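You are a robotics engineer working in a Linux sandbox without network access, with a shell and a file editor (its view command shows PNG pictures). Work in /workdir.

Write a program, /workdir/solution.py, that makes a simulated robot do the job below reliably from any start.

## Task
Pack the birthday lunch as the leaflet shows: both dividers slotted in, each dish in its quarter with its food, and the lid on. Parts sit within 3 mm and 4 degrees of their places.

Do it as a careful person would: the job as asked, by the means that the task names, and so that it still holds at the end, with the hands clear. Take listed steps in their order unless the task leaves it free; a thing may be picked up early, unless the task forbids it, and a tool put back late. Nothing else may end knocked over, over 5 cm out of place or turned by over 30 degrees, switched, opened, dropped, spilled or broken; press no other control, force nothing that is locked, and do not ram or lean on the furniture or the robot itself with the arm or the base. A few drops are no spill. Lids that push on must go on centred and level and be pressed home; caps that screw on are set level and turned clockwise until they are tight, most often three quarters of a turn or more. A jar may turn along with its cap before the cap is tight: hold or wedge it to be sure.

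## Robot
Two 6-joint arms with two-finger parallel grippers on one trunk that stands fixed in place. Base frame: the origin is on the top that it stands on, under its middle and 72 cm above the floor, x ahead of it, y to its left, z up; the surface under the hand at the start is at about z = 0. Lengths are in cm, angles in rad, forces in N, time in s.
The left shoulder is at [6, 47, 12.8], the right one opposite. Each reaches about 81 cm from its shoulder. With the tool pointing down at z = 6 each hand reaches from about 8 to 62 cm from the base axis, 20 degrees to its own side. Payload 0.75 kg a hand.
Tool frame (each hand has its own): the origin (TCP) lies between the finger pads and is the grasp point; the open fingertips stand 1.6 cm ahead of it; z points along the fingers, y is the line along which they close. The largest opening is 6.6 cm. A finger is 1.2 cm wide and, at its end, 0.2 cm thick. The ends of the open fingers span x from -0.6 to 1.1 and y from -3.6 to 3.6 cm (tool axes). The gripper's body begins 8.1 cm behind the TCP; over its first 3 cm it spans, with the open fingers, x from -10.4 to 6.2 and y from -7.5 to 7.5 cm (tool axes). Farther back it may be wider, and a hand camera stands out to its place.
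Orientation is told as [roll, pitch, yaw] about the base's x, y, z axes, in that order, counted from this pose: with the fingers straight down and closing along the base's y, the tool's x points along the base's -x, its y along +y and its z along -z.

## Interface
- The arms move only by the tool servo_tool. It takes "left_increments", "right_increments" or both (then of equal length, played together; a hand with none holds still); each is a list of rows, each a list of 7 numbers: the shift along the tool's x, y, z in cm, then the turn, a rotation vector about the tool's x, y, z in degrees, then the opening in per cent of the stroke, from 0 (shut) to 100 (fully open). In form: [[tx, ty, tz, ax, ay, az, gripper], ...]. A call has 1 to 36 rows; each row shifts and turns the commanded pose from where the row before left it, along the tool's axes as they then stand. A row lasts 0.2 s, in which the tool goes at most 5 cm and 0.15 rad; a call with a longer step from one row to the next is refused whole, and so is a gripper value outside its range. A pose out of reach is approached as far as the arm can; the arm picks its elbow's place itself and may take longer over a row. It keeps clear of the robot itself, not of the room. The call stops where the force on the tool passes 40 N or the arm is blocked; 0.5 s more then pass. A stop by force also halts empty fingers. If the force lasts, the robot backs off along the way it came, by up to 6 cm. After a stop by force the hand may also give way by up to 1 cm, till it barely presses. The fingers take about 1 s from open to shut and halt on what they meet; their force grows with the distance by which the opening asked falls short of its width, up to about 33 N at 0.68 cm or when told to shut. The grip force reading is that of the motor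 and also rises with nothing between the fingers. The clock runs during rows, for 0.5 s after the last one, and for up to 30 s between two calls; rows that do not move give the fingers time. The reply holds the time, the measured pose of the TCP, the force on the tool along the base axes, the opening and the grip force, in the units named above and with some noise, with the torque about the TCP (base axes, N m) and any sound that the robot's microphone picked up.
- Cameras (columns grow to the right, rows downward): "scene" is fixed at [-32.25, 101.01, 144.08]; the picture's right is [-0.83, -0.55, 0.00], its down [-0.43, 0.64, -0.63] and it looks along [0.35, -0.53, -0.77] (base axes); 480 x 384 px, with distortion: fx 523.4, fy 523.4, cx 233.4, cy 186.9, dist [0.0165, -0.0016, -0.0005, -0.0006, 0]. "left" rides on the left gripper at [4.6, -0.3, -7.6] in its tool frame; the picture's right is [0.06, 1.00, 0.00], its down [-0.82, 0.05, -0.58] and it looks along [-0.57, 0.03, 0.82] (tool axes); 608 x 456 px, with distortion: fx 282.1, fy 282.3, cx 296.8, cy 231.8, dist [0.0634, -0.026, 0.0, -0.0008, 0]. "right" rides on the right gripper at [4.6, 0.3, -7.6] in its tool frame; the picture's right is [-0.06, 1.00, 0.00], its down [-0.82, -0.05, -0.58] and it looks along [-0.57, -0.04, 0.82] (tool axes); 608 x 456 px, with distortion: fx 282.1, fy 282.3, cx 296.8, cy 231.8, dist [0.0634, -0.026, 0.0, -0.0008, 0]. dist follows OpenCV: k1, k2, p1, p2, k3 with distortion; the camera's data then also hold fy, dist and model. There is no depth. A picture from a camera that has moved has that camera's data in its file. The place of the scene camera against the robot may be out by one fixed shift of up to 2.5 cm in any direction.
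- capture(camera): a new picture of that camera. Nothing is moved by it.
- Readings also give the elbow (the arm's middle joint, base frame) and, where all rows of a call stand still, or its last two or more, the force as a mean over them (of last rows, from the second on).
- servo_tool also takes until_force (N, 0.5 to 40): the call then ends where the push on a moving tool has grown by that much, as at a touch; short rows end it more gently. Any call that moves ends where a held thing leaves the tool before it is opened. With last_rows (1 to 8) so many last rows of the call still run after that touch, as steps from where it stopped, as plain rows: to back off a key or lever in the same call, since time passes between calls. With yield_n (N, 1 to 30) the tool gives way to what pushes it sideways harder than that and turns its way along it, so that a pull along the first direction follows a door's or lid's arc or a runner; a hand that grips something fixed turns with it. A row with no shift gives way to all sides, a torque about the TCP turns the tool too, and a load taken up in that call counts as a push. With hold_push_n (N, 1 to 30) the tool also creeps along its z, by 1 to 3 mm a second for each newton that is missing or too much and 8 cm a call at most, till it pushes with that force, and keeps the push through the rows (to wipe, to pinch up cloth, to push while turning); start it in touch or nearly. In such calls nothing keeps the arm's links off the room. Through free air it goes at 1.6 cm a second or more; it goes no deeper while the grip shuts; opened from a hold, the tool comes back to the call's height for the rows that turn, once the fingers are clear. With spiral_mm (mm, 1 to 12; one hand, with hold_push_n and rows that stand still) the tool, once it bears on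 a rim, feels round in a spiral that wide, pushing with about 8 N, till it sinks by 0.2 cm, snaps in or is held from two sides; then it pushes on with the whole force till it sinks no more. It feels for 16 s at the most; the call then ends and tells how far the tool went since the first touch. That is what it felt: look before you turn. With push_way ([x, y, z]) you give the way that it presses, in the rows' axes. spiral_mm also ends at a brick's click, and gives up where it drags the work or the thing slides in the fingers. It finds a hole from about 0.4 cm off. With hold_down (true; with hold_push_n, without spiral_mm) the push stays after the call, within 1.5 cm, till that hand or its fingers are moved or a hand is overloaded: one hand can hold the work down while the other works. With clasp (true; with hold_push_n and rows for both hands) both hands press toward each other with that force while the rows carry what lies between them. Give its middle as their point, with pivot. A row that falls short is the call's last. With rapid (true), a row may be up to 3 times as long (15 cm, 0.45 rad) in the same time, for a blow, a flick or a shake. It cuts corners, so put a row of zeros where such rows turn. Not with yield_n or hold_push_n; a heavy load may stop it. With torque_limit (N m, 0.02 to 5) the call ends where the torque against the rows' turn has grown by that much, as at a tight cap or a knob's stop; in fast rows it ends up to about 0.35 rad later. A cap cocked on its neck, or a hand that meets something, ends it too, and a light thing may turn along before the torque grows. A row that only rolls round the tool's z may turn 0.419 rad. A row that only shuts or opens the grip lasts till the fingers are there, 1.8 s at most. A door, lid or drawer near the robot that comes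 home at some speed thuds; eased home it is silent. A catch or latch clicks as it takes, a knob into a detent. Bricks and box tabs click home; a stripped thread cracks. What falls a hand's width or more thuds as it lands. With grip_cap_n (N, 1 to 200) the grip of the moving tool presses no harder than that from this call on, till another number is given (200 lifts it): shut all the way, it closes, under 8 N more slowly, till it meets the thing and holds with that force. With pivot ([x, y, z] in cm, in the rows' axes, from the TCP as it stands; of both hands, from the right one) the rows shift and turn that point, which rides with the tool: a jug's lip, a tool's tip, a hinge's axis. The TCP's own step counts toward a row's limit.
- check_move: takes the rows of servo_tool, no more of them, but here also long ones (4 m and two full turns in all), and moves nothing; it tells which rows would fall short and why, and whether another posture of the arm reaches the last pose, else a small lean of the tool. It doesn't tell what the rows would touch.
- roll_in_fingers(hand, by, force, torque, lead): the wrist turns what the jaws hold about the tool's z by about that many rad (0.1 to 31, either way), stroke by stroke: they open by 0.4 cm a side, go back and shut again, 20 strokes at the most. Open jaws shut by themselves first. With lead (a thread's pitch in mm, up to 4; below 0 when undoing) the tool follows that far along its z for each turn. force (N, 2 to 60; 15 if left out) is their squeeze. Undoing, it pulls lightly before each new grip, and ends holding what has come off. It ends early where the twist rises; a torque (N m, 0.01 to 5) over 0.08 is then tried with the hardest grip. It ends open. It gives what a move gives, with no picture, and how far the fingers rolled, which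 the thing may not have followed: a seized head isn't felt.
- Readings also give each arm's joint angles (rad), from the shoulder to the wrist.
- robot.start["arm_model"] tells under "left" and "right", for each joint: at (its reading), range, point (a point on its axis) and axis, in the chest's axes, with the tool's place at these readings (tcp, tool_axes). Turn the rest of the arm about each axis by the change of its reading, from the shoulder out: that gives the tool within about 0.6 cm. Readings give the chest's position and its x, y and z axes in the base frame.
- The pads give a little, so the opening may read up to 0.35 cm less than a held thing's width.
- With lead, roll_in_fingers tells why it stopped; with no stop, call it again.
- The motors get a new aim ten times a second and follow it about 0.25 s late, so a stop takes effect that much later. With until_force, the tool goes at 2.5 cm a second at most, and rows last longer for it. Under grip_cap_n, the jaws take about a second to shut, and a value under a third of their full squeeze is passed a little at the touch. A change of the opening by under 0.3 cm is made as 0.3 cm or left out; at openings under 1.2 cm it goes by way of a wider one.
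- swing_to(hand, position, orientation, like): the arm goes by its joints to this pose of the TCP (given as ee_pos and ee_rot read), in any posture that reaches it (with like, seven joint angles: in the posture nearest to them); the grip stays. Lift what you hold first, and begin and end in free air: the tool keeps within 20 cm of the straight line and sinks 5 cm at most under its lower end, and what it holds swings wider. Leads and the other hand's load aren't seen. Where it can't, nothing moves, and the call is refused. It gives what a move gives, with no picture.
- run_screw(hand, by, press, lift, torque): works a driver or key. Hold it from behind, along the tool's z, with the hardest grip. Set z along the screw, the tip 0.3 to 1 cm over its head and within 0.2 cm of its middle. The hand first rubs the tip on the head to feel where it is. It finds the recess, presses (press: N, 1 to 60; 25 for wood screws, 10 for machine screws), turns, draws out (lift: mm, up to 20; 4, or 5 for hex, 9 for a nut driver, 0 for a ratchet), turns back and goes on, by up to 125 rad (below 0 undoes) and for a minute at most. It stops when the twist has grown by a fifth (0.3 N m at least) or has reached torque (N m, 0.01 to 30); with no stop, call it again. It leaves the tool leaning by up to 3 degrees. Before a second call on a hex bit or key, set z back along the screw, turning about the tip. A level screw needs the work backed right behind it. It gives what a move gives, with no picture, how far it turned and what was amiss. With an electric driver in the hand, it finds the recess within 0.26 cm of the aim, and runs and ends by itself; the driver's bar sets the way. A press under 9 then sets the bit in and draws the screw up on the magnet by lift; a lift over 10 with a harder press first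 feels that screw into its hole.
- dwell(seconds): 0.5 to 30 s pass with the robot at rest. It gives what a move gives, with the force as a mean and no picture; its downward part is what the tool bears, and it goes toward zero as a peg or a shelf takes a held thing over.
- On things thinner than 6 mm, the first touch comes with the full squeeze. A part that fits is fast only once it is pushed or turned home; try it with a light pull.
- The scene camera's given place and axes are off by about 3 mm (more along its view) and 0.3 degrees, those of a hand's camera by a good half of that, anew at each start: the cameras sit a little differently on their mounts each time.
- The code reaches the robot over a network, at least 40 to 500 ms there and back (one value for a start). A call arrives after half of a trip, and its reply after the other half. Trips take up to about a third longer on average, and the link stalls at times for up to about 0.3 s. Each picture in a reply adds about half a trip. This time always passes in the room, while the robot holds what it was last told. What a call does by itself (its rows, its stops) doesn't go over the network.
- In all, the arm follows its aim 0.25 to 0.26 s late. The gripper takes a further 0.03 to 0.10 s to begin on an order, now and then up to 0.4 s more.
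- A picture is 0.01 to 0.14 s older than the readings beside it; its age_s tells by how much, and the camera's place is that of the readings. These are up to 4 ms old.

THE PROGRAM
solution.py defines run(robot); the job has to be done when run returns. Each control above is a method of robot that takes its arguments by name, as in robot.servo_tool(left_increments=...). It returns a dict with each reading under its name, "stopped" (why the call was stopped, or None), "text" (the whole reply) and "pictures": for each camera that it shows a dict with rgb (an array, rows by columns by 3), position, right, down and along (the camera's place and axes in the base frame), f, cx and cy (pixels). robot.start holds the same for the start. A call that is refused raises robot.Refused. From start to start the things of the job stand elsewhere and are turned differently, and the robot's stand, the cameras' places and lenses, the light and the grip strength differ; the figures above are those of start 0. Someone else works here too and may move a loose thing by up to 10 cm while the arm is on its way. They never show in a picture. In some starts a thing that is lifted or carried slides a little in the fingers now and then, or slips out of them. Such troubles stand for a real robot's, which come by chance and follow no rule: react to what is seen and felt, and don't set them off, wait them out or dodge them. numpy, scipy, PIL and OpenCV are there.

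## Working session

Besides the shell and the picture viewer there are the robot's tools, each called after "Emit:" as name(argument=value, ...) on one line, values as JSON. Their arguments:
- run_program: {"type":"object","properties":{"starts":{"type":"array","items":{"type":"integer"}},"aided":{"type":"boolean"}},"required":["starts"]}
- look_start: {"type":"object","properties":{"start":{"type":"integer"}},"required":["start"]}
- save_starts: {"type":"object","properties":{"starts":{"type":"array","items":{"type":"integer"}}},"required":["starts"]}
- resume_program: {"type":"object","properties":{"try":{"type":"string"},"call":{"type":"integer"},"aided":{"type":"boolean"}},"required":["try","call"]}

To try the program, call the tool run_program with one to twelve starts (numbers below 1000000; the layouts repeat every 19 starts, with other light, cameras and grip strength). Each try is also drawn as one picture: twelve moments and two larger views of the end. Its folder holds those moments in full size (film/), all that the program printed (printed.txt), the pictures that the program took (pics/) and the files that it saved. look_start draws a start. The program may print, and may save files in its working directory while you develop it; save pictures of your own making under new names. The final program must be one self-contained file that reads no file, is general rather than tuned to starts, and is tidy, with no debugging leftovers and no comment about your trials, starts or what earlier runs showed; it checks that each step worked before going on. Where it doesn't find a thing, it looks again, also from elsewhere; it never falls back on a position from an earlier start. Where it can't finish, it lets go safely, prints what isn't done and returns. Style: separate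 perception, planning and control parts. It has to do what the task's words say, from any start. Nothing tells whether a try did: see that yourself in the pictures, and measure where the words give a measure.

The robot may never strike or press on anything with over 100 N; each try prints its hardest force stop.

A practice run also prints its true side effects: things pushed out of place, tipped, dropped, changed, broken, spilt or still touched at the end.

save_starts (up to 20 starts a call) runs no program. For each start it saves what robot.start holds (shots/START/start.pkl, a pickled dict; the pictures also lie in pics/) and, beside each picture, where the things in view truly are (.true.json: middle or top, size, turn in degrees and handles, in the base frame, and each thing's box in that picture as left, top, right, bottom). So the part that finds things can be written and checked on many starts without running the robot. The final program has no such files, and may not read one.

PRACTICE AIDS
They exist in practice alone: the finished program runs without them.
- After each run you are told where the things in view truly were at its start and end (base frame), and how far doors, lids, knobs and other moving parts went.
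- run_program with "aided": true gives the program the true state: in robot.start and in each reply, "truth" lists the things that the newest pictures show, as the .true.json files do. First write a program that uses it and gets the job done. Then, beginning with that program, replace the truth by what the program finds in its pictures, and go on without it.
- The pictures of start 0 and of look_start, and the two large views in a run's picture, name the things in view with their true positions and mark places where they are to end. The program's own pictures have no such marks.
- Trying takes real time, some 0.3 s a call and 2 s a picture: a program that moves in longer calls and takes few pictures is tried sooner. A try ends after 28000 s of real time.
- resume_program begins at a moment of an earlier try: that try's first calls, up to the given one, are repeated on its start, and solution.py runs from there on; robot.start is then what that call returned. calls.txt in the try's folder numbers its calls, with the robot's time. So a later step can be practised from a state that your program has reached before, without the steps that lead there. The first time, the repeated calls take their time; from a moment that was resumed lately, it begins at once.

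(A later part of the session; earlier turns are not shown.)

```bash
cd /workdir && cat src/e_world.py
```

```text
LYING_LEVEL = 0.6
BARE_STRIP = 15.8   # up to this far ahead, the table is the robot's own
FOUND = 0.5
SURE = 0.78
RESTINGS = [turn((np.pi / 2, 0, 0)), turn((0, np.pi / 2, 0)), turn((np.pi, 0, 0))]


def levelled(kind, place):
    """The pose without its tilt, with the thing's middle kept."""
    return pose(apply(place, kind.middle), turn(yaw_of(place) * UP)) @ pose(-kind.middle)


def other_attitudes(kind, upright):
    """Poses of a thing that leans or lies on another face, about where an upright one would be."""
    middle = apply(upright, kind.middle)
    for angle in np.arange(0, 360, 45) * DEG:
        yield pose(middle + 0.3 * UP, turn(24 * DEG * heading(angle)) @ upright[:3, :3]) @ pose(-kind.middle)
    for resting, angle in itertools.product(RESTINGS, np.arange(0, 360, 30) * DEG):
        rise = np.ptp(kind.box @ resting[2]) / 2 - kind.middle[2]
        yield pose(middle + rise * UP, turn(angle * UP) @ upright[:3, :3] @ resting) @ pose(-kind.middle)


class World:
    """Where the case and the things are, as far as the pictures have shown."""

    def __init__(self, calibration):
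        self.calibration, self.things, self.case_known = calibration, leaflet_steps(), False
        self.stands = {}
        self.fixtures = [(Solid((4.5, 4.5), 70, 4.5), pose()), (Solid((6, 6), 6, 6), pose())]
        for arm in calibration.kinematics.values():
            self.fixtures.append((Solid((10.5, 10.5), 22, 10.5), pose(arm.shoulder * (1, 1, 0))))

    # ---- what is known

    @property
    def case(self):
        return self.calibration.case

    def place(self, thing):
        return thing.place if thing.packed is None else self.case @ thing.packed

    def in_case(self, point, margin=0.0):
        return bool(np.all(np.abs(apply(inverse(self.case), point)[:2]) - margin < CASE_INNER))

    def note(self, thing, place, trust):
        thing.place, thing.trust, thing.packed = place, trust, None
        if place is not None:
            thing.last = place
            thing.packed = inverse(self.case) @ place if self.in_case(apply(place, thing.kind.middle)) else None
            if thing.origin is None and thing.kind.seat != "plug":
                self.note_stand(thing)

    def note_stand(self, thing):
        """Takes the table round a thing to be covered by the stand or the board that it came on."""
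        half = (13, 3.5) if thing.kind.seat == "slot" else (7, 7) if thing.kind.is_food else (12, 12)
        self.stands[thing] = Solid(half, 9, half[1]), flat_pose(*thing.place[:2, 3], -1, yaw_of(thing.place))

    def is_bare(self, points):
        """Whether the table itself lies under all these points."""
        outside = points[points[:, 0] > BARE_STRIP]
        return all(np.all(solid.distance(apply(inverse(place), outside)) > 0) for solid, place in self.stands.values())

    def goal(self, thing, share=0.5):
        """A thing's goal in the case's frame. Food goes a share of the way with a dish that is off."""
        if thing.dish is None or thing.dish.packed is None:
            return thing.goal
        return shifted(thing.goal, (thing.dish.packed - thing.dish.goal)[:3, 3] * (share, share, 0))

    def miss(self, thing):
        """How far a thing is from its goal: sideways, in height, in its turn and in its tilt.
        Food has to be right both in the case and in its dish."""
        if thing.packed is None:
            return np.full(4, np.inf)
        off = inverse(thing.goal) @ thing.packed
        aside = max(length((thing.packed - goal)[:2, 3]) for goal in (thing.goal, self.goal(thing, 1.0)))
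        turned = abs(wrap(yaw_of(off), thing.kind.repeat)) if thing.kind.repeat else 0.0
        return np.array([aside, abs(off[2, 3]), turned, tilt_of(off)])

    def clearance(self, points, without=None):
        """How far each point is from all that is known, up to 3 cm."""
        solids = self.fixtures + [(solid, self.case) for solid in CASE.solids if self.case_known]
        solids += [(solid, self.place(thing)) for thing in self.things for solid in thing.kind.solids
                   if thing is not without and thing.place is not None]
        flat = points.reshape(-1, 3)
        gaps, low, high = np.full(len(flat), 3.0), flat.min(0) - 3, flat.max(0) + 3
        for solid, place in solids:
            box = apply(place, solid.box)
            if np.all(box.max(0) > low) and np.all(box.min(0) < high):
                near = np.flatnonzero(flat[:, 2] < box[:, 2].max() + 3)
                gaps[near] = np.minimum(gaps[near], solid.distance(apply(inverse(place), flat[near])))
        return gaps.reshape(points.shape[:-1])

    def screen(self, thing):
        """A test for which points the other things hide from an eye."""
        def blocked(points, eye):
            rays = points[:, None] + unit(eye - points)[:, None] * np.arange(0.5, 7, 0.33)[:, None]
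            return self.clearance(rays, thing).min(1) < 0.04
        return blocked

    # ---- the case

    def case_guesses(self, view):
        """Places of the case that a picture suggests, turned as the leaflet's reader sees it."""
        for _, guess in spot(CASE, view, 0.0, 2):
            sighting = fit(CASE, [view], guess, (2, 2, 0.6, 0.05, 0.05, 0.2), (20, 12, 7, 4, 3))
            yaw = wrap(yaw_of(sighting.place) + np.pi / 2, np.pi) - np.pi / 2
            yield Sighting(flat_pose(*sighting.place[:2, 3], 0, yaw), sighting.score, sighting.seen)

    def find_case(self, views):
        """Takes the likeliest place of the case from some pictures. The leaflet leans behind it."""
        best = max((guess for view in views for guess in self.case_guesses(view)), key=lambda s: s.score * s.seen)
        self.calibration.loosen_case(3.0, 0.15, best.place)
        if not self.case_known:
            foot = pose((best.place[0, 3] + 18, best.place[1, 3] + 1, 0), turn((0, 28 * DEG, 0)))
            self.fixtures.append((Solid((10, 24), 32), foot @ pose((10, 0, 0))))
        self.case_known = True

    def register(self, view):
        """Ties the hand that took a picture to the case's rim in it. Tells whether that worked."""
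        return self.calibration.register(view, (guess.place for guess in self.case_guesses(view)))

    # ---- the things

    def taken(self, thing, place):
        """The other thing that is known to be at this place, if there is one."""
        middle = apply(place, thing.kind.middle)
        for other in self.things:
            if other is not thing and other.place is not None and other.kind.is_food == thing.kind.is_food:
                same = other.kind is thing.kind or other.packed is None
                if same and other.kind.solids[0].filled.distance(apply(inverse(self.place(other)), middle)) < 0.6:
                    return other
        return None

    def take_in(self, view, without=None):
        """Notes the loose things that a picture shows, and doubts those that it should show."""
        spread, reaches = (1, 1, 0.3, 0.03, 0.03, 0.3), (7, 4, 3, 2)
        loose = [thing for thing in self.things if thing.packed is None and thing is not without]
        for thing in loose:
            if thing.place is not None and view.sees(view.project(apply(thing.place, thing.kind.middle[None])))[0]:
                sighting = fit(thing.kind, [view], thing.place, spread, (12, *reaches), self.screen(thing))
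                if sighting.seen > 0.7 and sighting.score > FOUND:
                    self.note(thing, sighting.place, sighting.score)
                elif sighting.seen > 0.7:
                    thing.trust *= 0.7
        for kind in dict.fromkeys(thing.kind for thing in loose):
            for likeness, guess in spot(kind, view, LYING_LEVEL):
                if likeness > 0.25 and not self.in_case(guess[:3, 3], 1.5):
                    sighting = fit(kind, [view], guess, spread, reaches)
                    weakest = min((thing for thing in loose if thing.kind is kind), key=lambda t: t.trust)
                    self.offer(weakest, sighting.place, sighting.score * min(1, sighting.seen / 0.8))

    def offer(self, thing, place, trust):
        """Notes a thing at a place, unless it or another thing there is known better."""
        other = self.taken(thing, place)
        if self.in_case(place[:3, 3], 1.5):
            return
        if trust > max(FOUND, thing.trust + 0.05) and (other is None or other.kind is not thing.kind):
            if other is None or trust > other.trust + 0.05:
                self.claim(thing, place, trust)

    def claim(self, thing, place, trust):
        other = self.taken(thing, place)
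        if other is not None and other.packed is None:
            self.note(other, None, 0.0)
        self.note(thing, place, trust)

    def locate(self, thing, views):
        """The best sighting of a thing in some pictures, however it lies."""
        kind, expected, blocked = thing.kind, self.place(thing), self.screen(thing)

        def merit(sighting):
            middle = apply(sighting.place, kind.middle)
            other = self.taken(thing, sighting.place)
            if other is not None and other.packed is not None or any(length(middle - p) < 2 for p in thing.not_at):
                return 0.0
            if self.in_case(middle, 1.5) and (kind.seat == "slot" or not thing.carries):
                return 0.0
            moved = expected is None or length(middle - apply(expected, kind.middle)) > 2
            doubts = 0.04 * moved + 0.03 * tilt_of(sighting.place) + (0.35 * other.trust if other else 0)
            return sighting.score * min(1, sighting.seen / 0.5) - doubts

        def close_fit(seed):
            return fit(self.looks(kind, seed), views, seed, (1, 1, 0.5, 0.15, 0.15, 0.3), (14, 9, 6, 4, 3, 2, 2), blocked)

        spots = [place for likeness, place in spot(kind, views[0], LYING_LEVEL) if likeness > 0.12]
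        known = (thing.last, thing.origin) if expected is None else (expected,)
        seeds = spots + [place for place in known if place is not None]
        best = max(map(close_fit, seeds), key=merit, default=Sighting(pose(), 0.0, 0.0))
        if merit(best) < SURE:
            rough = [fit(kind, views[:1], seed, (1, 1, 0.3, 0.15, 0.15, 0.3), (10, 6, 4, 3))
                     for place in spots[:2] for seed in other_attitudes(kind, place)]
            best = max([best] + [close_fit(s.place) for s in sorted(rough, key=merit)[-4:]], key=merit)
        if merit(best) < FOUND - 0.05:
            return None
        if tilt_of(best.place) < 16 * DEG:
            best = self.at_rest(thing, views, best)
        if kind.marks is not None:
            best.place = facing_by_marks(kind, views, best.place)
        return best

    def levels_under(self, thing, place):
        """The levels on which a thing that is seen at a place may stand, each with the doubt about it."""
        if self.in_case(place[:3, 3]):
            floors = [other.goal[2, 3] for other in self.things if thing.kind.is_food and other.dish
                      and other.dish.packed is not None and self.lies_over(place, other.dish)]
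            return [(max(floors, default=CASE_FLOOR), 0.0)]
        likeliest = 0 if self.is_bare(place[None, :3, 3]) else BOARD_HEIGHT
        habit = 0.05 if thing.kind.is_food else 0.22
        return [(level, 0.2 * abs(level - place[2, 3]) + habit * abs(level - likeliest)) for level in (0, BOARD_HEIGHT)]

    def lies_over(self, place, dish):
        x, y, _ = apply(inverse(self.place(dish)), place[:3, 3])
        return dish.kind.solids[0].filled.distance(np.array([x, y, 1.0])) < 0

    def at_rest(self, thing, views, sighting):
        """A sighting made upright and set on one of the known levels, if the pictures allow that."""
        upright = levelled(thing.kind, sighting.place)
        ray = views[0].eye - apply(upright, thing.kind.middle)

        def on_level(level, doubt):
            seed = shifted(upright, ray * (level - upright[2, 3]) / ray[2])
            return fit(self.looks(thing.kind, seed), views, seed, (0.5, 0.5, doubt, 0.003, 0.003, 0.1),
                       (10, 6, 3, 2, 2), self.screen(thing))

        resting = max(((on_level(level, 0.02), doubt) for level, doubt in self.levels_under(thing, upright)),
                      key=lambda option: option[0].score - option[1])[0]
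        if resting.score > 0.8 * sighting.score and abs(resting.place[2, 3] - upright[2, 3]) < 1.2:
            return resting
        return on_level(upright[2, 3], 0.3) if tilt_of(sighting.place) < 6 * DEG else sighting

    def locate_seated(self, thing, views):
        """The sighting of a divider that stands in the case or of the lid that lies on it."""
        place = self.place(thing)
        spread = (0.02, 0.8, 0.8, 0.003, 0.06, 0.06) if thing.kind.seat == "slot" else (1, 1, 0.8, 0.06, 0.06, 0.06)
        best = max((fit(self.looks(thing.kind, place), views, place @ pose((0, aside, 0)), spread, (9, 6, 4, 3, 2, 2), frame=place)
                    for aside in (0, 0.9, -0.9)), key=lambda sighting: sighting.score)
        return best if best.score > FOUND - 0.1 else None

    def looks(self, kind, place):
        return kind.in_case if kind.in_case and self.in_case(place[:3, 3]) else kind

    def confirm(self, thing, view, doubt):
        """Finds a thing anew near its place, just before it is taken. A divider's ends are out of sight then."""
        place = self.place(thing)
        spread = (0.01 if thing.kind.seat == "slot" else doubt, doubt, 0.03, 0.005, 0.005, doubt / 8)
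        sighting = fit(self.looks(thing.kind, place), [view], place, spread, (14, 8, 5, 3, 2, 2), self.screen(thing),
                       place @ pose(thing.kind.middle))
        if sighting.score < 0.5 * thing.trust:
            raise Trouble(f"the {thing.name} is no longer where it was")
        self.note(thing, sighting.place, thing.trust)
        return sighting


def seen_in_hand(kind, view, held):
    """A held thing's pose in the tool frame, from a picture and the pose that it is thought to
    have, and whether it has slid from there. A divider shows edge on, and the lid merges with the
    case: of these the picture tells no more than whether they have slid."""
    def attempt(seed, spread):
        return fit(kind, [view], view.tool @ seed, spread, (18, 10, 6, 4, 3, 2, 2), frame=view.tool @ pose(PAD))

    along = 0.03 if kind.seat == "slot" else 0.16
    aside, roll, spin = (0.06, 0.1, 0.03) if kind.hangs_by_wall else (0.04, 0.004, 0.012)
    firm = attempt(held, (along, aside, 0.05, roll, 0.006, spin))
    slid = max((attempt(pose(PAD + drop * UP, turn((0, swing * DEG, 0))) @ pose(-PAD) @ held,
                        (2 * along, aside, 0.4, roll, 0.05, spin))
                for drop in (0.3, 1.0, 1.7) for swing in (0, 6, -6)), key=lambda sighting: sighting.score)
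    gone = length(apply(slid.place, kind.box) - apply(firm.place, kind.box)).max()
    plainly = slid.score > max(firm.score + 0.25, FOUND) or slid.score > max(firm.score + 0.04, 0.85)
    if plainly and gone > (0.1 if kind.seat == "plain" else 0.5):
        return inverse(view.tool) @ slid.place, True
    return (inverse(view.tool) @ firm.place if kind.seat == "plain" and firm.score > 0.4 else held), False
```

```bash
cd /workdir && cat src/h_pack.py
```

```text
MOST_TRIES = 16
# How far a thing may be from its goal (sideways, in height, in its turn and in its tilt), by the
# way in which it goes in. A divider's slots and the case's rim do not let a thing down that is off.
ALLOWED = {"plain": np.array([0.26, 0.3, 3.6 * DEG, 4 * DEG]),
           "slot": np.array([0.6, 1.1, 2 * DEG, 4 * DEG]),
           "plug": np.array([1.2, 0.28, 4 * DEG, 2 * DEG])}
AIMED_FOR = {"plain": np.array([0.18, 0.3, 2.2 * DEG, 4 * DEG]),
             "slot": ALLOWED["slot"],
             "plug": np.array([1.2, 0.26, 4 * DEG, 1.5 * DEG])}


@dataclass
class Load:
    """What the working hand holds."""
    thing: Thing
    leg: Leg
    held: np.ndarray     # its pose in the tool frame
    width: float         # the opening at which the fingers met it

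    @property
    def points(self):
        return apply(self.held, self.thing.kind.box)

    @property
    def resting(self):
        """Its pose in the tool frame once it stands on something and no longer droops."""
        closing = self.held[:3, :3] @ self.leg.hold[:3, 1]
        return pose(PAD, turn((-np.arctan2(closing[2], closing[1]), 0, 0))) @ pose(-PAD) @ self.held


class Packer:
    """Does the job, thing by thing."""

    def __init__(self, robot):
        chest = np.array(robot.start["chest position"])
        calibration = Calibration({hand: Kinematics(robot.start["arm_model"][hand], chest) for hand in SIDES})
        self.world = World(calibration)
        self.planner = Planner(self.world)
        self.arms = {hand: Arm(robot, hand, calibration) for hand in SIDES}
        self.arm = self.arms["right"]
        self.load, self.case_in_doubt = None, False

    # ---- getting about

    def use(self, hand):
        """Makes one arm the working one, and parks the other. A stop of either arm resets the aims of both."""
        if hand != self.arm.hand:
            self.travel(self.planner.parking(self.arm.hand))
            self.arm = self.arms[hand]
            self.arm.synchronise()

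    def load_points(self):
        return [self.load.points] if self.load else []

    def rise(self):
        above = self.planner.aloft(self.arm.tool, self.load_points())
        if above[2, 3] > self.arm.tool[2, 3] + 0.3:
            self.arm.follow(self.arm.kinematics.lift(self.arm.q, above, 1.5 if self.load else 2.5, self.arm.true_pose))
        if not self.arm.in_step and not self.load:
            self.arm.synchronise()

    def travel(self, target):
        """Takes the hand over everything to a pose, or to above it if it is low."""
        self.rise()
        load = self.load_points()
        self.arm.follow(self.planner.crossing(self.arm.hand, self.arm.q, self.planner.aloft(target, load), load), 1)

    # ---- looking

    def pictures(self, hand, point, distance, sights=ONE_SIGHT, yaw=None, along=None):
        """Pictures of a point, from a hand if it can see it, else from the other."""
        def plan(arm):
            facing = yaw_of(arm.tool @ pose(rotation=FINGERS_DOWN)) if yaw is None else yaw
            tools, cost = self.planner.viewpoints(arm.hand, arm.camera, point, distance, sights, facing, along)
            return cost + 4 * (arm.hand != hand), arm.hand, tools

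        cost, hand, tools = min(map(plan, self.arms.values()), key=lambda option: option[0])
        if not np.isfinite(cost):
            raise Trouble("no hand can look at a place")
        self.use(hand)
        self.arm.open()
        views = []
        for tool in tools:
            self.travel(tool)
            views.append(self.arm.look())
        return views

    def get_bearings(self):
        """Looks over the table, and measures each arm's errors against the case."""
        views = []
        for hand, side in SIDES.items():
            own = [self.pictures(hand, np.array([x, y * side, 2]), 33, yaw=0)[0] for x, y in LOOKOUTS[:3]]
            self.arm.mount = measure_mount(own)
            for view in own:
                view.remount(self.arm.mount)
            views += own
        self.world.find_case(views)
        for hand in reversed(SIDES):
            self.gauge(hand, ((-20, 21), (-75, 20), (20, 16)))
        for view in views:
            view.tool = self.world.calibration.tool(view.hand, view.q)
            self.world.take_in(view)

    def gauge(self, hand, standpoints):
        """Measures an arm against the case's rim from some standpoints (yaw, distance)."""
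        for attempt in range(3):
            results = [self.world.register(self.pictures(hand, apply(self.world.case, CASE_HEIGHT * UP), distance,
                                                         yaw=(yaw + 25 * attempt) * DEG * SIDES[hand])[0])
                       for yaw, distance in standpoints]
            if 2 * sum(results) > len(results):
                return
            self.world.find_case([self.pictures(hand, np.array([27, y, 2]), 36, yaw=0)[0] for y in (12, -12)])
        raise Trouble("the case was not found")

    def search(self, thing):
        """Looks over the table for a thing, nearest first to where it was last seen."""
        targets = [(np.array([x, y * side, 2]), None) for x, y in LOOKOUTS for side in SIDES.values()]
        if thing.last is not None:
            targets.append((apply(thing.last, thing.kind.middle), thing.kind.heading_at(thing.last)))
            targets.sort(key=lambda target: length(target[0] - thing.last[:3, 3]))
        for point, along in targets:
            with suppress(Trouble):
                views = self.pictures("left" if point[1] > 0 else "right", point, 28,
                                      yaw=0.8 * np.sin(2 * thing.tries), along=along)
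                self.world.take_in(views[0], thing)
                sighting = self.world.locate(thing, views)
                if sighting:
                    return self.world.claim(thing, sighting.place, sighting.score)
        thing.not_at.clear()
        raise Trouble(f"the {thing.name} was not found")

    def examine(self, thing, hand):
        """Finds out just how a thing lies."""
        kind, place = thing.kind, self.world.place(thing)
        middle = apply(place, kind.middle)
        views = self.pictures(hand, middle, max(15, 11 + kind.radius), STEREO_SIGHTS,
                              2.4 * thing.tries if thing.tries else None, kind.heading_at(place))
        seated = thing.packed is not None and kind.seat != "plain"
        rim_in_sight = thing.packed is not None and kind.seat != "plug"
        if rim_in_sight and not any([self.world.register(view) for view in views]):
            self.gauge(self.arm.hand, ((0, 21),))
            raise Trouble("the case's rim did not show")
        sighting = seated and self.world.locate_seated(thing, views) or self.world.locate(thing, views)
        if sighting is None:
            thing.not_at += [middle] * (thing.tries > 2)
            if thing.packed is None or thing.tries > 1:
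                self.world.note(thing, None, 0.0)
            raise Trouble(f"the {thing.name} is not where it was seen")
        self.world.claim(thing, sighting.place, sighting.score)
        self.world.take_in(views[0], thing)
        if length(apply(sighting.place, kind.middle) - middle) > 3:
            raise Trouble(f"the {thing.name} lies elsewhere than it was seen")

    def look_at_load(self):
        """Measures how the load sits in the hand. Returns the picture, with the load left out."""
        view, load = self.arm.look(), self.load
        load.held, slid = seen_in_hand(load.thing.kind, view, load.held)
        if slid and load.leg.to_goal and load.thing.kind.seat != "plain":
            raise Trouble(f"the {load.thing.name} has slid in the fingers")
        view.hide(apply(view.tool, load.points))
        return view

    # ---- taking and letting go

    def take(self, thing, leg):
        arm, opening = self.arm, self.planner.opening(thing, self.world.place(thing), leg)

        def over_it():
            place = self.world.place(thing)
            tool = place @ leg.hold
            way_out = unit(UP - tool[2, 1] * tool[:3, 1])
            return shifted(tool, way_out * (np.max((apply(place, thing.kind.box) - apply(tool, PAD)) @ way_out) + 1.1))

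        self.travel(over_it())
        view = arm.look()
        if thing.packed is not None and thing.kind.seat != "plug":
            self.world.register(view)
        self.world.confirm(thing, view, 0.6)
        arm.grip(opening)
        arm.move(self.planner.aloft(over_it()))
        arm.move(over_it(), 2.0)
        arm.settle(over_it(), 0.12, 0.25, tries=5)
        self.world.confirm(thing, arm.look(), 0.08)
        place = self.world.place(thing)
        arm.move(place @ leg.hold, 0.6)
        arm.settle(place @ leg.hold, 0.12, 0.15, tries=4)
        before = arm.tool
        arm.grip(0, thing.kind.squeeze)
        if abs(arm.width - leg.width + 0.1) > min(0.45, 0.25 + 0.1 * leg.width) or arm.width < 0.4 * leg.width:
            trouble = Trouble(f"the fingers closed on {arm.width} cm instead of the {thing.name}")
            arm.grip(opening)
            raise trouble
        at_touch = min(before, arm.tool, key=lambda tool: tool[2, 3])
        self.load = Load(thing, leg, gripped(inverse(at_touch) @ place, leg.hold), arm.width)
        self.world.note(thing, None, 0.0)
        self.rise()

    def let_go(self):
        """Opens the fingers and takes them away. If a dish is in their way, they open a little higher up."""
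        thing, leg, place = self.load.thing, self.load.leg, self.arm.tool @ self.load.resting
        opening = self.planner.opening(thing, place, replace(leg, hold=inverse(self.load.resting)))
        self.arm.grip(opening)
        for _ in range(3):
            if thing.kind.is_food and self.arm.width < opening - 0.12:
                self.arm.grip(0)
                self.arm.move(raised(self.arm.tool, 0.35), 0.5)
                self.arm.grip(opening)
        self.load = None
        self.world.note(thing, place, FOUND)
        self.rise()

    # ---- putting down

    def tool_for(self, place):
        return place @ inverse(self.load.resting)

    def bring(self, place, speed=1.0, **options):
        """Moves the load in a straight line to a pose."""
        return self.arm.move(self.tool_for(place), speed, **options)

    def steady(self, place, **tolerances):
        return self.arm.settle(self.tool_for(place), **tolerances)

    def lower(self, place, speed):
        """Lowers the load onto something. A dish that hangs askew is held lightly, so that it can come level."""
        self.bring(place, speed, **({"grip_cap_n": LIGHT_SQUEEZE} if self.load.thing.kind.hangs_by_wall else {}))

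    def press_home(self, place, speed):
        """Lowers the load to a pose till it bears on something, and checks that it got there."""
        if not self.bring(raised(place, -1.6), speed, until_force=12):
            raise Trouble(f"the {self.load.thing.name} met nothing to bear on")
        if (self.arm.tool @ self.load.resting)[2, 3] > place[2, 3] + 0.45:
            raise Trouble(f"the {self.load.thing.name} did not go all the way down")

    def deliver(self):
        """Takes the load to the end of its leg and lets it go."""
        leg, seat = self.load.leg, self.load.thing.kind.seat
        view = self.look_at_load()
        if not leg.to_goal:
            self.set_aside(leg.end)
        elif seat == "plug":
            self.plug_in(leg.end)
        else:
            self.sight_rim(view)
            self.travel(self.tool_for(self.world.case @ leg.end))
            self.slot_in(leg.end) if seat == "slot" else self.set_in(leg.end)
        self.let_go()

    def sight_rim(self, view):
        """Measures the loaded hand against the case's rim, near the load's goal."""
        for rise in (0, 4, 8):
            over = self.planner.aloft(self.tool_for(self.world.case @ self.load.leg.end), self.load_points())
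            self.travel(self.planner.rim_standpoint(view, over, rise))
            if self.world.register(self.look_at_load()):
                return
        self.case_in_doubt = True
        raise Trouble("the case's rim did not show")

    def set_aside(self, place):
        self.travel(self.tool_for(place))
        self.bring(raised(place, 2.2), 1.5)
        self.steady(raised(place, 2.2), aside=0.12, height=0.2, tries=5)
        if self.load.thing.kind.seat == "plain":
            self.lower(raised(place, 0.05), 0.5)
        else:
            self.bring(raised(place, -1.0), 0.4, until_force=12)

    def set_in(self, goal):
        def over(height):
            return raised(self.world.case @ goal, height)

        self.arm.settle(self.planner.aloft(self.tool_for(over(0)), self.load_points()), 0.15, 0.4, tries=3)
        self.bring(over(2.2), 1.5)
        self.world.register(self.look_at_load())
        self.lower(over(0.15), 0.6)
        self.steady(over(0.15), tries=15)

    def slot_in(self, goal):
        """Dips one end of a divider into the case, slides that to the wall, levels it, and lowers it
        with a slight sway, so that both ends find their slots."""
        half, end = self.load.thing.kind.solids[0].half[0], np.sign(self.load.held[0, 0])
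        corner = np.array([end * half, 0, 0])

        def dipped(rise, outward, height, aside=0.0):
            tipped = pose(corner + (end * outward, aside, height - CASE_FLOOR), turn((0, end * rise / (2 * half), 0)))
            return self.world.case @ goal @ tipped @ pose(-corner)

        self.bring(dipped(1.4, -0.45, 6.1))
        self.steady(dipped(1.4, -0.45, 6.1), aside=0.15, height=0.2, tries=4)
        if not self.world.register(self.look_at_load()):
            self.case_in_doubt = True
            raise Trouble("the case's rim did not show")
        self.bring(dipped(1.4, -0.45, 5.05), 0.5)
        self.steady(dipped(1.4, -0.45, 5.05), aside=0.08, spin=0.4 * DEG, tilt=0.7 * DEG)
        self.world.calibration.loosen_case(0.2, 0.015)
        for step in ((1.4, 0.2, 5.05), (0, 0.2, 5.05)):
            self.bring(dipped(*step), 0.15)
        self.arm.trace([self.tool_for(dipped(0, 0.05, 5.05 - share, 0.25 * np.sin(6 * np.pi * share)))
                        for share in np.linspace(0, 1, 25)])
        self.press_home(self.world.case @ goal, 0.4)

    def plug_in(self, goal):
        """Lowers the lid in small circles, so that its skirt finds the case's mouth."""
        place = self.world.case @ goal
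        self.travel(self.tool_for(place))
        self.look_at_load()
        self.bring(raised(place, 1.2))
        self.steady(raised(place, 1.2), aside=0.1, spin=0.4 * DEG, tilt=0.7 * DEG)
        self.case_in_doubt = True
        self.arm.trace([self.tool_for(shifted(place, 0.3 * np.sin(np.pi * share) ** 0.5 * heading(6 * np.pi * share)
                                              + 0.8 * (1 - share) * UP)) for share in np.linspace(0, 1, 30)])
        self.press_home(place, 0.2)

    # ---- the job

    def is_home(self, thing, limits):
        return np.all(self.world.miss(thing) < limits[thing.kind.seat])

    def pack(self, thing, limits):
        """Works on a thing till it is seen to be at its goal."""
        for _ in range(MOST_TRIES):
            try:
                self.recover()
                if thing.place is None:
                    self.search(thing)
                self.examine(thing, self.hand_for(thing))
                if self.is_home(thing, limits if thing.carries < 4 else ALLOWED):
                    return
                self.carry(thing)
            except Trouble as trouble:
                print(f"{thing.name}: {trouble}")
                thing.tries += 1
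        raise Trouble(f"the {thing.name} could not be put in its place")

    def hand_for(self, thing):
        with suppress(Trouble):
            if thing.packed is None:
                return self.planner.next_leg(thing, self.arm.hand).hand
        return self.arm.hand

    def carry(self, thing):
        leg = self.planner.next_leg(thing, self.arm.hand, 0.7 * thing.tries)
        if leg.hand != self.arm.hand:
            self.examine(thing, leg.hand)
            leg = self.planner.next_leg(thing, self.arm.hand, 0.7 * thing.tries)
            self.use(leg.hand)
        if thing.packed is None:
            thing.origin = thing.place
        if thing.kind.seat == "plug" and thing.packed is not None:
            leg = self.planner.refuge(thing, leg) if thing.carries % 2 == 0 else leg
        elif thing.kind.seat == "plug":
            self.gauge(leg.hand, ((-80, 21), (-100, 18)))
            self.use(leg.hand)
        self.take(thing, leg)
        thing.carries += leg.to_goal
        self.deliver()

    def recover(self):
        """Frees the hand after a trouble, and finds the case again if it may have moved."""
        if self.load:
            thing = self.load.thing
            self.arm.grip(0, thing.kind.squeeze)
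            if self.arm.width < max(self.load.width - 0.8, 0.4 * self.load.width):
                fallen = levelled(thing.kind, self.arm.tool @ self.load.held)
                thing.last, self.load = raised(fallen, LYING_LEVEL - fallen[2, 3]), None
                print(f"The {thing.name} slipped out of the fingers.")
            else:
                self.load.leg = self.planner.refuge(thing, self.load.leg)
                self.rise()
                self.deliver()
        self.rise()
        if self.case_in_doubt and self.world.things[-1].packed is None:
            self.gauge(self.arm.hand, ((0, 21),))
            self.case_in_doubt = False

    def work(self):
        """Packs the things in the leaflet's order, and looks them all over before the lid goes on."""
        *contents, cover = self.world.things
        self.get_bearings()
        for thing in contents:
            self.pack(thing, AIMED_FOR)
        for _ in range(4):
            carries = [thing.carries for thing in contents]
            for thing in contents[2:]:
                self.pack(thing, ALLOWED)
            if carries == [thing.carries for thing in contents]:
                break
        self.pack(cover, AIMED_FOR)

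    def finish(self):
        """Lets go of what is held, and takes the hand clear."""
        with suppress(Trouble):
            self.recover()
        with suppress(Trouble):
            if self.load:
                self.arm.move(raised(self.arm.tool, -self.arm.tool[2, 3]), 0.5, until_force=6)
                self.let_go()
            self.travel(self.planner.parking(self.arm.hand))


def gripped(held, hold):
    """A thing's pose in the tool frame once the closing fingers have centred and squared it."""
    squared = Rotation.align_vectors([(0, 1, 0)], [held[:3, :3] @ hold[:3, 1]])[0].as_matrix()
    held = pose(PAD, squared) @ pose(-PAD) @ held
    return shifted(held, (0, -apply(held @ hold, PAD)[1], 0))


def run(robot):
    packer = Packer(robot)
    try:
        packer.work()
        print("The lunch is packed.")
    except Trouble as trouble:
        left = [thing.name for thing in packer.world.things if not packer.is_home(thing, ALLOWED)]
        print(f"Stopped, since {trouble}. Not done: {', '.join(left)}.")
    finally:
        packer.finish()
```

```bash
cd /workdir && cat src/f_plan.py src/g_arm.py
```

```text
CRUISE = CASE_HEIGHT + 1.7
FULL_OPENING = 6.6
SIDES = {"left": 1, "right": -1}

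# Points on the outside of one finger (with the jaws shut) and of the hand's body.
FINGER_POINTS = np.array([(x, y, FINGERTIP - h) for h in np.r_[0:4:0.3, 4.4:8:0.8] for x, y in (
    (-0.2 - 0.353 * h, 0.09 * h), (-0.2 - 0.353 * h, min(0.15 + 0.39 * h, 2.8)), (0.33, min(0.25 + 0.4 * h, 2.8)),
    (0.85 + 0.21 * h, min(0.32 + 0.4 * h, 2.8)), (0.85 + 0.21 * h, 0.09 * h))])
BODY_POINTS = np.array([(x, y, z) for z in (-8.1, -12.0) for xs, ys in (
    (np.linspace(-10.4, 6.2, 8), (-3, 3)), ((-3, 3), (-7.5, -5, 5, 7.5))) for x in xs for y in ys])

# Directions in the tool frame along which a camera sees past the fingers.
ONE_SIGHT = np.array([[-0.25, 0, 1]])
STEREO_SIGHTS = np.array([[-0.14, -0.2, 1], [-0.36, 0.2, 1]])

# Points of the table to search over on the left, and spots where a thing may be put down on its way.
LOOKOUTS = ((14, 14), (29, 12), (34, 36), (42, 14), (22, 34), (22, 58), (40, 56), (8, 26))
RELAY_SPOTS = [(x, side * y) for x, y in ((11.5, 0), (11.5, 5), (11.5, 10), (11.5, 18), (9, 9), (18, 0), (25, 0), (32, 0),
                                         (37, 0), (18, 7), (25, 7), (35, 6), (9, 13)) for side in (1, -1) if y or side > 0]
RELAY_COST = 5.0


def hand_points(tools, openings):
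    """Points on the fingers and the body, for each of some poses and openings."""
    finger = FINGER_POINTS + np.multiply.outer(np.broadcast_to(openings, len(tools)), (0, 0.5, 0))[:, None]
    points = np.hstack([finger, finger * (1, -1, 1), np.tile(BODY_POINTS, (len(tools), 1, 1))])
    return points @ tools[:, :3, :3].transpose(0, 2, 1) + tools[:, None, :3, 3]


@cache
def holds_of(kind):
    """The ways to hold a kind of thing: the tool's poses in its frame, their widths and costs."""
    pitches = np.r_[0, 6, -6, 12, -12, 18, -18, 25, -25, 35, -35, 45, -45, 55, -55] * DEG
    ways = []
    for grip, flip, pitch in itertools.product(kind.grips, (np.pi / 2, -np.pi / 2), pitches):
        axes = turn(grip.lean * np.cross(UP, heading(grip.closing))) @ hand_axes(grip.closing + flip, pitch)
        ways.append((pose(grip.point, axes) @ pose(-PAD), grip.width, grip.cost))
    return [np.array(column) for column in zip(*ways)]


@dataclass
class Leg:
    """One carry of a thing."""
    hand: str
    hold: np.ndarray   # the tool's pose in the thing's frame
    width: float
    end: np.ndarray    # where the thing is set down: in the case's frame if that is its goal
    to_goal: bool
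    cost: float


class Planner:
    """Chooses hands, holds, viewpoints and ways through the air."""

    def __init__(self, world):
        self.world, self.kinematics = world, world.calibration.kinematics

    # ---- ways

    @staticmethod
    def parking(hand):
        return pose((27, 44 * SIDES[hand], 16), hand_axes(0))

    @staticmethod
    def aloft(tool, load=()):
        """The pose, raised till the hand and the points of its load pass over everything."""
        lowest = apply(tool, np.vstack([FINGER_POINTS, BODY_POINTS, *load]))[:, 2].min()
        return raised(tool, max(CRUISE - lowest, 0))

    def crossing(self, hand, q, target, load=()):
        """Joint angles that take the tool to the target through free air: in a straight line,
        else joint by joint, in a bow that leads up or away from the trunk."""
        arm, forward = self.kinematics[hand], partial(self.world.calibration.tool, hand)
        speed = 3.0 if len(load) else 4.5
        ways = [partial(arm.line, q, target, speed, forward)]
        ways += [partial(arm.bow, q, target, speed, forward, up, out) for out in (0, 0.4) for up in (0.1, 0.25, 0.45)]
        for way in ways:
            with suppress(Trouble):
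                joints = way()
                points = np.array([apply(forward(row), np.vstack([FINGER_POINTS[:5], BODY_POINTS, *load]))
                                   for row in (q, *joints)])
                gaps = np.minimum(self.world.clearance(points), points[..., 2] - CRUISE + 1.5).min(1)
                if gaps.min() > min(0.5, gaps[0] - 0.2, gaps[-1] - 0.2):
                    return joints
        raise Trouble("there is no free way to a pose")

    # ---- viewpoints

    def viewpoints(self, hand, camera, point, distance, sights, yaw, along=None):
        """Tool poses from which the camera sees a point along each of the sights, with a yaw near the
        given one. A long thing's heading may be given: it is to lie across the picture."""
        yaws, pitches = (grid.ravel() for grid in np.meshgrid(np.arange(0, 360, 15) * DEG, np.arange(-30, 65, 7) * DEG))
        axes = np.array([hand_axes(*angles) for angles in zip(yaws, pitches)])
        steepness = -(axes @ unit(sights.mean(0)))[:, 2]
        cost = 14 * (1 - steepness) + 0.5 * (1 - np.cos(yaws - yaw))
        if along is not None:
            cost += 4 * np.cos(yaws - along) ** 2
        options = []
        for sight in unit(sights):
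            tools = np.tile(np.eye(4), (len(axes), 1, 1))
            tools[:, :3, :3], tools[:, :3, 3] = axes, point - axes @ (distance * sight + camera)
            points = hand_points(tools, FULL_OPENING)
            tools[:, 2, 3] += np.maximum(CRUISE - points[..., 2].min(1), 0)
            gaps = self.world.clearance(hand_points(tools, FULL_OPENING)).min(1)
            cost += np.where(gaps > 0.8, 0.4 * self.kinematics[hand].strain(tools) + 0.5 * np.maximum(1.7 - gaps, 0), np.inf)
            options.append(tools)
        return [tools[cost.argmin()] for tools in options], cost.min()

    def rim_standpoint(self, view, tool, least_rise):
        """A pose near the given one from which the camera sees sides of the case's rim of both
        directions, past what hides parts of the given view."""
        shifts = np.array(list(itertools.product(range(-8, 9, 2), range(-8, 9, 2), (least_rise, least_rise + 3))))
        tools, rim = np.array([shifted(tool, shift) for shift in shifts]), apply(self.world.case, RIM_POINTS)
        seen = view.sees(view.lens(np.array([apply(inverse(tool @ view.mount), rim) for tool in tools])),
                         cv2.dilate(view.hidden, np.ones((25, 25))))
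        fewest = np.minimum(*(seen[:, RIM_AXES == axis].sum(1) for axis in (0, 1)))
        cost = 0.7 * length(shifts) - np.minimum(fewest, 28) + self.kinematics[view.hand].strain(tools)
        cost[self.world.clearance(hand_points(tools, view.width)).min(1) < 1] = np.inf
        return tools[cost.argmin()] if np.isfinite(cost.min()) else tool

    # ---- holds

    def room(self, thing, place, tools, openings):
        """The least gap between the hand and all else, for some poses of the tool at a thing."""
        points = hand_points(tools, openings)
        gaps = np.minimum(self.world.clearance(points, thing), points[..., 2] - BOARD_HEIGHT + 0.1)
        body = apply(inverse(place), points[:, -len(BODY_POINTS):])
        return np.min([gaps.min(1)] + [solid.distance(body).min(1) for solid in thing.kind.solids], 0)

    def opening(self, thing, place, leg):
        """The opening that keeps the fingers as far from the thing as from its neighbours."""
        gaps = np.arange(0.2, 0.85, 0.05)
        openings = np.minimum(leg.width + 2 * gaps, FULL_OPENING)
        room = self.room(thing, place, np.tile(place @ leg.hold, (len(gaps), 1, 1)), openings)
        return openings[np.argmax((room >= np.minimum(gaps, room[0] - 0.01)) * gaps)]

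    def efforts(self, hand, thing, place, usable):
        """For each usable hold, how awkward it is to take a thing or let it go at a place."""
        holds, widths, _ = holds_of(thing.kind)
        tools = place @ holds
        high = tools.copy()
        high[:, 2, 3] += max(CRUISE - place[2, 3], 0)
        lean = np.arccos(np.clip(-tools[:, 2, 2], -1, 1))
        cost = np.maximum(self.kinematics[hand].strain(tools), self.kinematics[hand].strain(high))
        cost = np.where(usable & (lean < 62 * DEG), cost + (lean / (24 * DEG)) ** 2, np.inf)
        chosen = np.flatnonzero(np.isfinite(cost))
        if len(chosen):
            room = self.room(thing, place, tools[chosen], widths[chosen] + 0.4)
            cost[chosen] += np.where(room > -0.25, 16 * np.maximum(0.45 - room, 0) ** 2, np.inf)
        return cost

    def next_leg(self, thing, active, shake=0.0):
        """The next carry on a thing's cheapest way to its goal: straight there, or to a spot
        where it can be taken anew. Shake varies the choice after a failure."""
        holds, widths, costs = holds_of(thing.kind)
        costs = costs + shake * np.random.default_rng(thing.tries).random(len(costs))
        every, place = np.ones(len(holds), bool), self.world.place(thing)
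        goals = [self.world.goal(thing) @ flat_pose(0, 0, 0, yaw) for yaw in thing.kind.like_turns]
        takes = {hand: self.efforts(hand, thing, place, every) + costs + 0.3 * (hand != active) for hand in SIDES}
        puts = {hand: np.array([self.efforts(hand, thing, self.world.case @ goal, every) for goal in goals])
                for hand in SIDES}
        legs = []
        for hand in SIDES:
            total = takes[hand] + puts[hand]
            goal, k = np.unravel_index(total.argmin(), total.shape)
            legs.append(Leg(hand, holds[k], widths[k], goals[goal], True, total.min()))
        if min(leg.cost for leg in legs) > RELAY_COST:
            for relay in self.relays(thing):
                there = {hand: self.efforts(hand, thing, relay, every) for hand in SIDES}
                rest = min((there[hand] + costs + puts[hand].min(0)).min() for hand in SIDES)
                for hand in SIDES:
                    k = (takes[hand] + there[hand]).argmin()
                    cost = takes[hand][k] + there[hand][k] + rest + RELAY_COST
                    legs.append(Leg(hand, holds[k], widths[k], relay, False, cost))
        best = min(legs, key=lambda leg: leg.cost)
        if not np.isfinite(best.cost):
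            raise Trouble(f"no hand can take the {thing.name} as it lies")
        return best

    def refuge(self, thing, leg):
        """A leg that ends a carry early: on the bare table, or where the thing lay before."""
        same = np.abs(holds_of(thing.kind)[0] - leg.hold).max((1, 2)) < 1e-6
        spots = [(relay @ flat_pose(0, 0, 0, yaw), 1) for relay in self.relays(thing) for yaw in thing.kind.like_turns[:5]]
        spots.append((thing.origin, 50 * (tilt_of(thing.origin) > 6 * DEG or thing.kind.seat == "slot")))
        costs = [self.efforts(leg.hand, thing, spot, same).min() + extra for spot, extra in spots]
        order = np.argsort(costs + 3 * np.random.default_rng(thing.tries).random(len(costs)) * (not leg.to_goal))
        return replace(leg, end=spots[order[0]][0] if np.isfinite(min(costs)) else thing.origin, to_goal=False)

    def relays(self, thing):
        """Upright poses that touch nothing, at the first few spots of bare table that have room."""
        outline = np.vstack([np.linspace(a, b, 12) for a, b in itertools.combinations(thing.kind.box, 2)])

        def has_room(relay):
            points = apply(relay, outline)
            return self.world.is_bare(points) and self.world.clearance(points, thing).min() > 1

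        yaws = np.arange(0, thing.kind.repeat or 0.1, 30 * DEG)
        by_spot = ([*filter(has_room, (flat_pose(x, y, 0, yaw) for yaw in yaws))] for x, y in RELAY_SPOTS)
        return itertools.chain(*itertools.islice(filter(len, by_spot), 8))


# =====================================================================================
# Control
# =====================================================================================

def read_pose(reading, hand):
    axes = Rotation.from_euler("xyz", reading[f"{hand}_ee_rot"]).as_matrix() @ FINGERS_DOWN
    return pose(reading[f"{hand}_ee_pos"], axes)


def picture_pose(picture):
    axes = np.c_[picture["right"], picture["down"], picture["along"]]
    return pose(picture["position"], Rotation.from_matrix(axes).as_matrix())


class Arm:
    """Moves one hand to true poses, making up for the joints' friction, and takes its pictures."""

    # By how much a joint's aim has to lead it, going down and going up, at a usual load.
    LEADS = np.array([[-1.8, -30, -12.5, -2.6, -4, -2.4], [1.8, -5, -1.5, 2.6, 4, 2.4]]) * 1e-3
    # Steps smaller than these are not worth trying: the joints stick and slip by more.
    SMALLEST = np.array([0.5, 1, 1, 4, 1.5, 3]) * 1e-3
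    NIMBLE = np.array([True, False, False, False, True, True])

    def __init__(self, robot, hand, calibration):
        self.robot, self.hand, self.calibration = robot, hand, calibration
        self.kinematics = calibration.kinematics[hand]
        self.q = self.kinematics.at
        self.take(robot.start)
        self.aim, self.lead = self.kinematics.forward(self.q), np.zeros(6)
        self.leads, self.in_step = self.LEADS.copy(), False
        self.opening = 100.0
        self.given_mount = self.mount = inverse(read_pose(robot.start, hand)) @ picture_pose(robot.start["pictures"][hand])
        self.last_view_q = self.q

    # ---- readings

    def take(self, reading):
        self.reading = reading
        angles = np.array(reading[f"{self.hand}_joint angles"])[self.kinematics.used]
        self.q = self.kinematics.refine(angles, read_pose(reading, self.hand))

    @property
    def tool(self):
        return self.true_pose(self.q)

    def true_pose(self, q):
        return self.calibration.tool(self.hand, q)

    @property
    def camera(self):
        """The camera's place in the tool frame."""
        return self.mount[:3, 3]

    @property
    def width(self):
        return self.reading[f"{self.hand}_grip_width"]

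    def look(self):
        """Takes a picture. Its pose tells how far the arm has sunk since the last reading; sideways
        the reading is kept, since moves are steered by that and the two differ in their bias."""
        picture = self.robot.capture(camera=self.hand)["pictures"][self.hand]
        tool = picture_pose(picture) @ inverse(self.given_mount)
        tool[:2, 3] = read_pose(self.reading, self.hand)[:2, 3]
        self.q = self.kinematics.refine(self.q, tool)
        self.calibration.arm_moved(self.hand, np.abs(self.q - self.last_view_q).max())
        self.last_view_q = self.q
        return View(picture, self.hand, self.q, self.tool, self.mount, self.width)

    # ---- moves

    def load(self, q):
        """How the friction at q compares with that at a usual load."""
        usual = np.array([0, 6.5, 3.0, 0, 0, 0])
        return np.where(usual > 0, (1 + np.abs(self.kinematics.weight_torques(q))) / (1 + usual), 1)

    def lead_for(self, q, way):
        """The lead of each joint that is to go one way (+1 or -1); those at 0 keep theirs."""
        return np.where(way == 0, self.lead, np.where(way > 0, self.leads[1], self.leads[0]) * self.load(q))

    def resting_lead(self):
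        """The leads at which shoulder and elbow stop creeping, and the other joints stay as they are."""
        kept = self.kinematics.refine(self.q + self.lead, self.aim) - self.q
        return np.where(self.NIMBLE, kept, self.leads.mean(0) * self.load(self.q))

    def send(self, aims, then_open=None, **options):
        """Plays commanded poses, and then perhaps a new opening. Returns why the robot stopped, or None."""
        rows, starts = [], []
        for aim in aims:
            step = inverse(self.aim) @ aim
            shift, spin = step[:3, 3], turn_vector(step[:3, :3])
            count = int(max(length(shift) / 4.9, length(spin) / 0.145)) + 1
            for k in range(count):
                starts.append(self.aim @ pose(shift * k / count, turn(spin * k / count)))
                rows.append([*(turn(-spin * k / count) @ shift / count), *(spin / count / DEG), self.opening])
            self.aim = aim
        if then_open is not None:
            self.opening = then_open
            rows, starts = rows + [[0] * 6 + [then_open]] * 2, starts + [self.aim] * 2
        for first in range(0, len(rows), 36):
            chunk = [[float(value) for value in row] for row in rows[first:first + 36]]
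            try:
                self.take(self.robot.servo_tool(**{f"{self.hand}_increments": chunk}, **options))
            except self.robot.Refused as refusal:
                self.aim = starts[first]
                raise Trouble(f"a move was refused: {refusal}") from refusal
            stopped = self.reading["stopped"]
            if stopped:
                self.aim, self.in_step = self.aim_after_stop(stopped, starts[first:], chunk), False
                self.lead = self.kinematics.refine(self.q, self.aim) - self.q
                return stopped
        return None

    def aim_after_stop(self, reason, starts, rows):
        measured = read_pose(self.reading, self.hand)
        if "row's line" not in reason:
            return measured
        index = int(reason.split("row ")[1].split()[0].rstrip(":")) - 1
        shift, spin = np.array(rows[index][:3]), np.array(rows[index][3:6]) * DEG
        share = apply(inverse(starts[index]), measured[:3, 3]) @ shift / max(shift @ shift, 1e-9)
        return starts[index] @ pose(shift * share, turn(spin * np.clip(share, 0, 1)))

    def synchronise(self):
        """Makes the commanded pose known exactly. The hand has to be in free air."""
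        angles = Rotation.from_matrix(self.aim[:3, :3] @ FINGERS_DOWN).as_euler("xyz")
        with suppress(self.robot.Refused):
            self.take(self.robot.swing_to(hand=self.hand, position=self.aim[:3, 3].tolist(),
                                          orientation=angles.tolist()))
            self.in_step = True

    def follow(self, joints, rest=0, **options):
        """Goes through joint angles, one row each. Tells whether a touch that was felt for ended it."""
        aims, anchor, way = [], self.q.copy(), np.zeros(6)
        for q in joints:
            moving = np.abs(q - anchor) > np.maximum(self.SMALLEST, 2e-3)
            way[moving], anchor[moving] = np.sign(q - anchor)[moving], q[moving]
            self.lead = self.lead_for(q, way)
            aims.append(self.kinematics.forward(q + self.lead))
        before = self.q
        stopped = self.send(aims + aims[-1:] * rest, **options)
        if stopped and "until_force" in options and "row's line" in stopped:
            return True
        if stopped:
            raise Trouble(f"the {self.hand} arm stopped: {stopped}")
        if np.abs(joints[-1] - self.q).max() > 0.15:
            self.aim, self.lead, self.in_step = read_pose(self.reading, self.hand), np.zeros(6), False
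            raise Trouble(f"the {self.hand} arm did not follow its path")
        if "until_force" not in options:
            self.learn(joints[-1], way * (np.abs(joints[-1] - before) > 0.01), 0.4)
        return False

    def learn(self, wanted, way, gain):
        short = np.clip(wanted - self.q, -0.012, 0.012) / self.load(self.q)
        for row, sign in enumerate((-1, 1)):
            self.leads[row] += np.where(way == sign, gain * short, 0)
        self.leads = np.clip(self.leads, self.LEADS - 0.02, self.LEADS + 0.02)

    def move(self, target, speed=3.0, rest=0, **options):
        return self.follow(self.kinematics.line(self.q, target, speed, self.true_pose), rest, **options)

    def trace(self, targets):
        """Goes through some poses that lie close together."""
        joints = [self.q]
        for target in targets:
            joints.append(self.kinematics.solve(target, joints[-1], self.true_pose))
        self.follow(np.array(joints[1:]))

    def settle(self, target, aside=0.06, height=0.12, spin=0.8 * DEG, tilt=1.2 * DEG, tries=10):
        """Corrects the pose in small steps till the pads are within some tolerances of the target.
        Once height and tilt are good, shoulder and elbow rest, since they stick the most."""
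        for _ in range(tries):
            error = step_between(self.tool @ pose(PAD), target @ pose(PAD))
            rough = abs(error[2]) > height or length(error[3:5]) > tilt
            if not rough and length(error[:2]) < aside and abs(error[5]) < spin:
                return True
            jacobian = self.kinematics.jacobian(self.q)
            jacobian[:3] += np.cross(jacobian[3:].T, self.tool[:3, :3] @ PAD).T
            used = np.ones(6, bool) if rough else self.NIMBLE
            weights = np.array([1, 1, 1, 15, 15, 15] if rough else [1, 1, 0.3, 2, 2, 15])
            change = np.zeros(6)
            change[used] = np.linalg.lstsq(jacobian[:, used] * weights[:, None], error * weights, rcond=1e-4)[0]
            change *= np.abs(change) > self.SMALLEST
            wanted, way = self.q + change, np.sign(change)
            self.lead = np.where(way == 0, self.resting_lead(), self.lead_for(wanted, way))
            stopped = self.send([self.kinematics.forward(wanted + self.lead)] * 2)
            if stopped:
                raise Trouble(f"the {self.hand} arm stopped: {stopped}")
            self.learn(wanted, way, 0.3)
        return False

    def grip(self, width, force=None):
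        """Lets the arm rest and sets the opening; a force caps the squeeze from now on."""
        self.lead = self.resting_lead()
        self.send([self.kinematics.forward(self.q + self.lead)], np.clip(100 * width / FULL_OPENING, 0, 100),
                  **({"grip_cap_n": force} if force else {}))

    def open(self):
        """Opens the fingers fully in the course of the next move."""
        self.opening = 100.0
```

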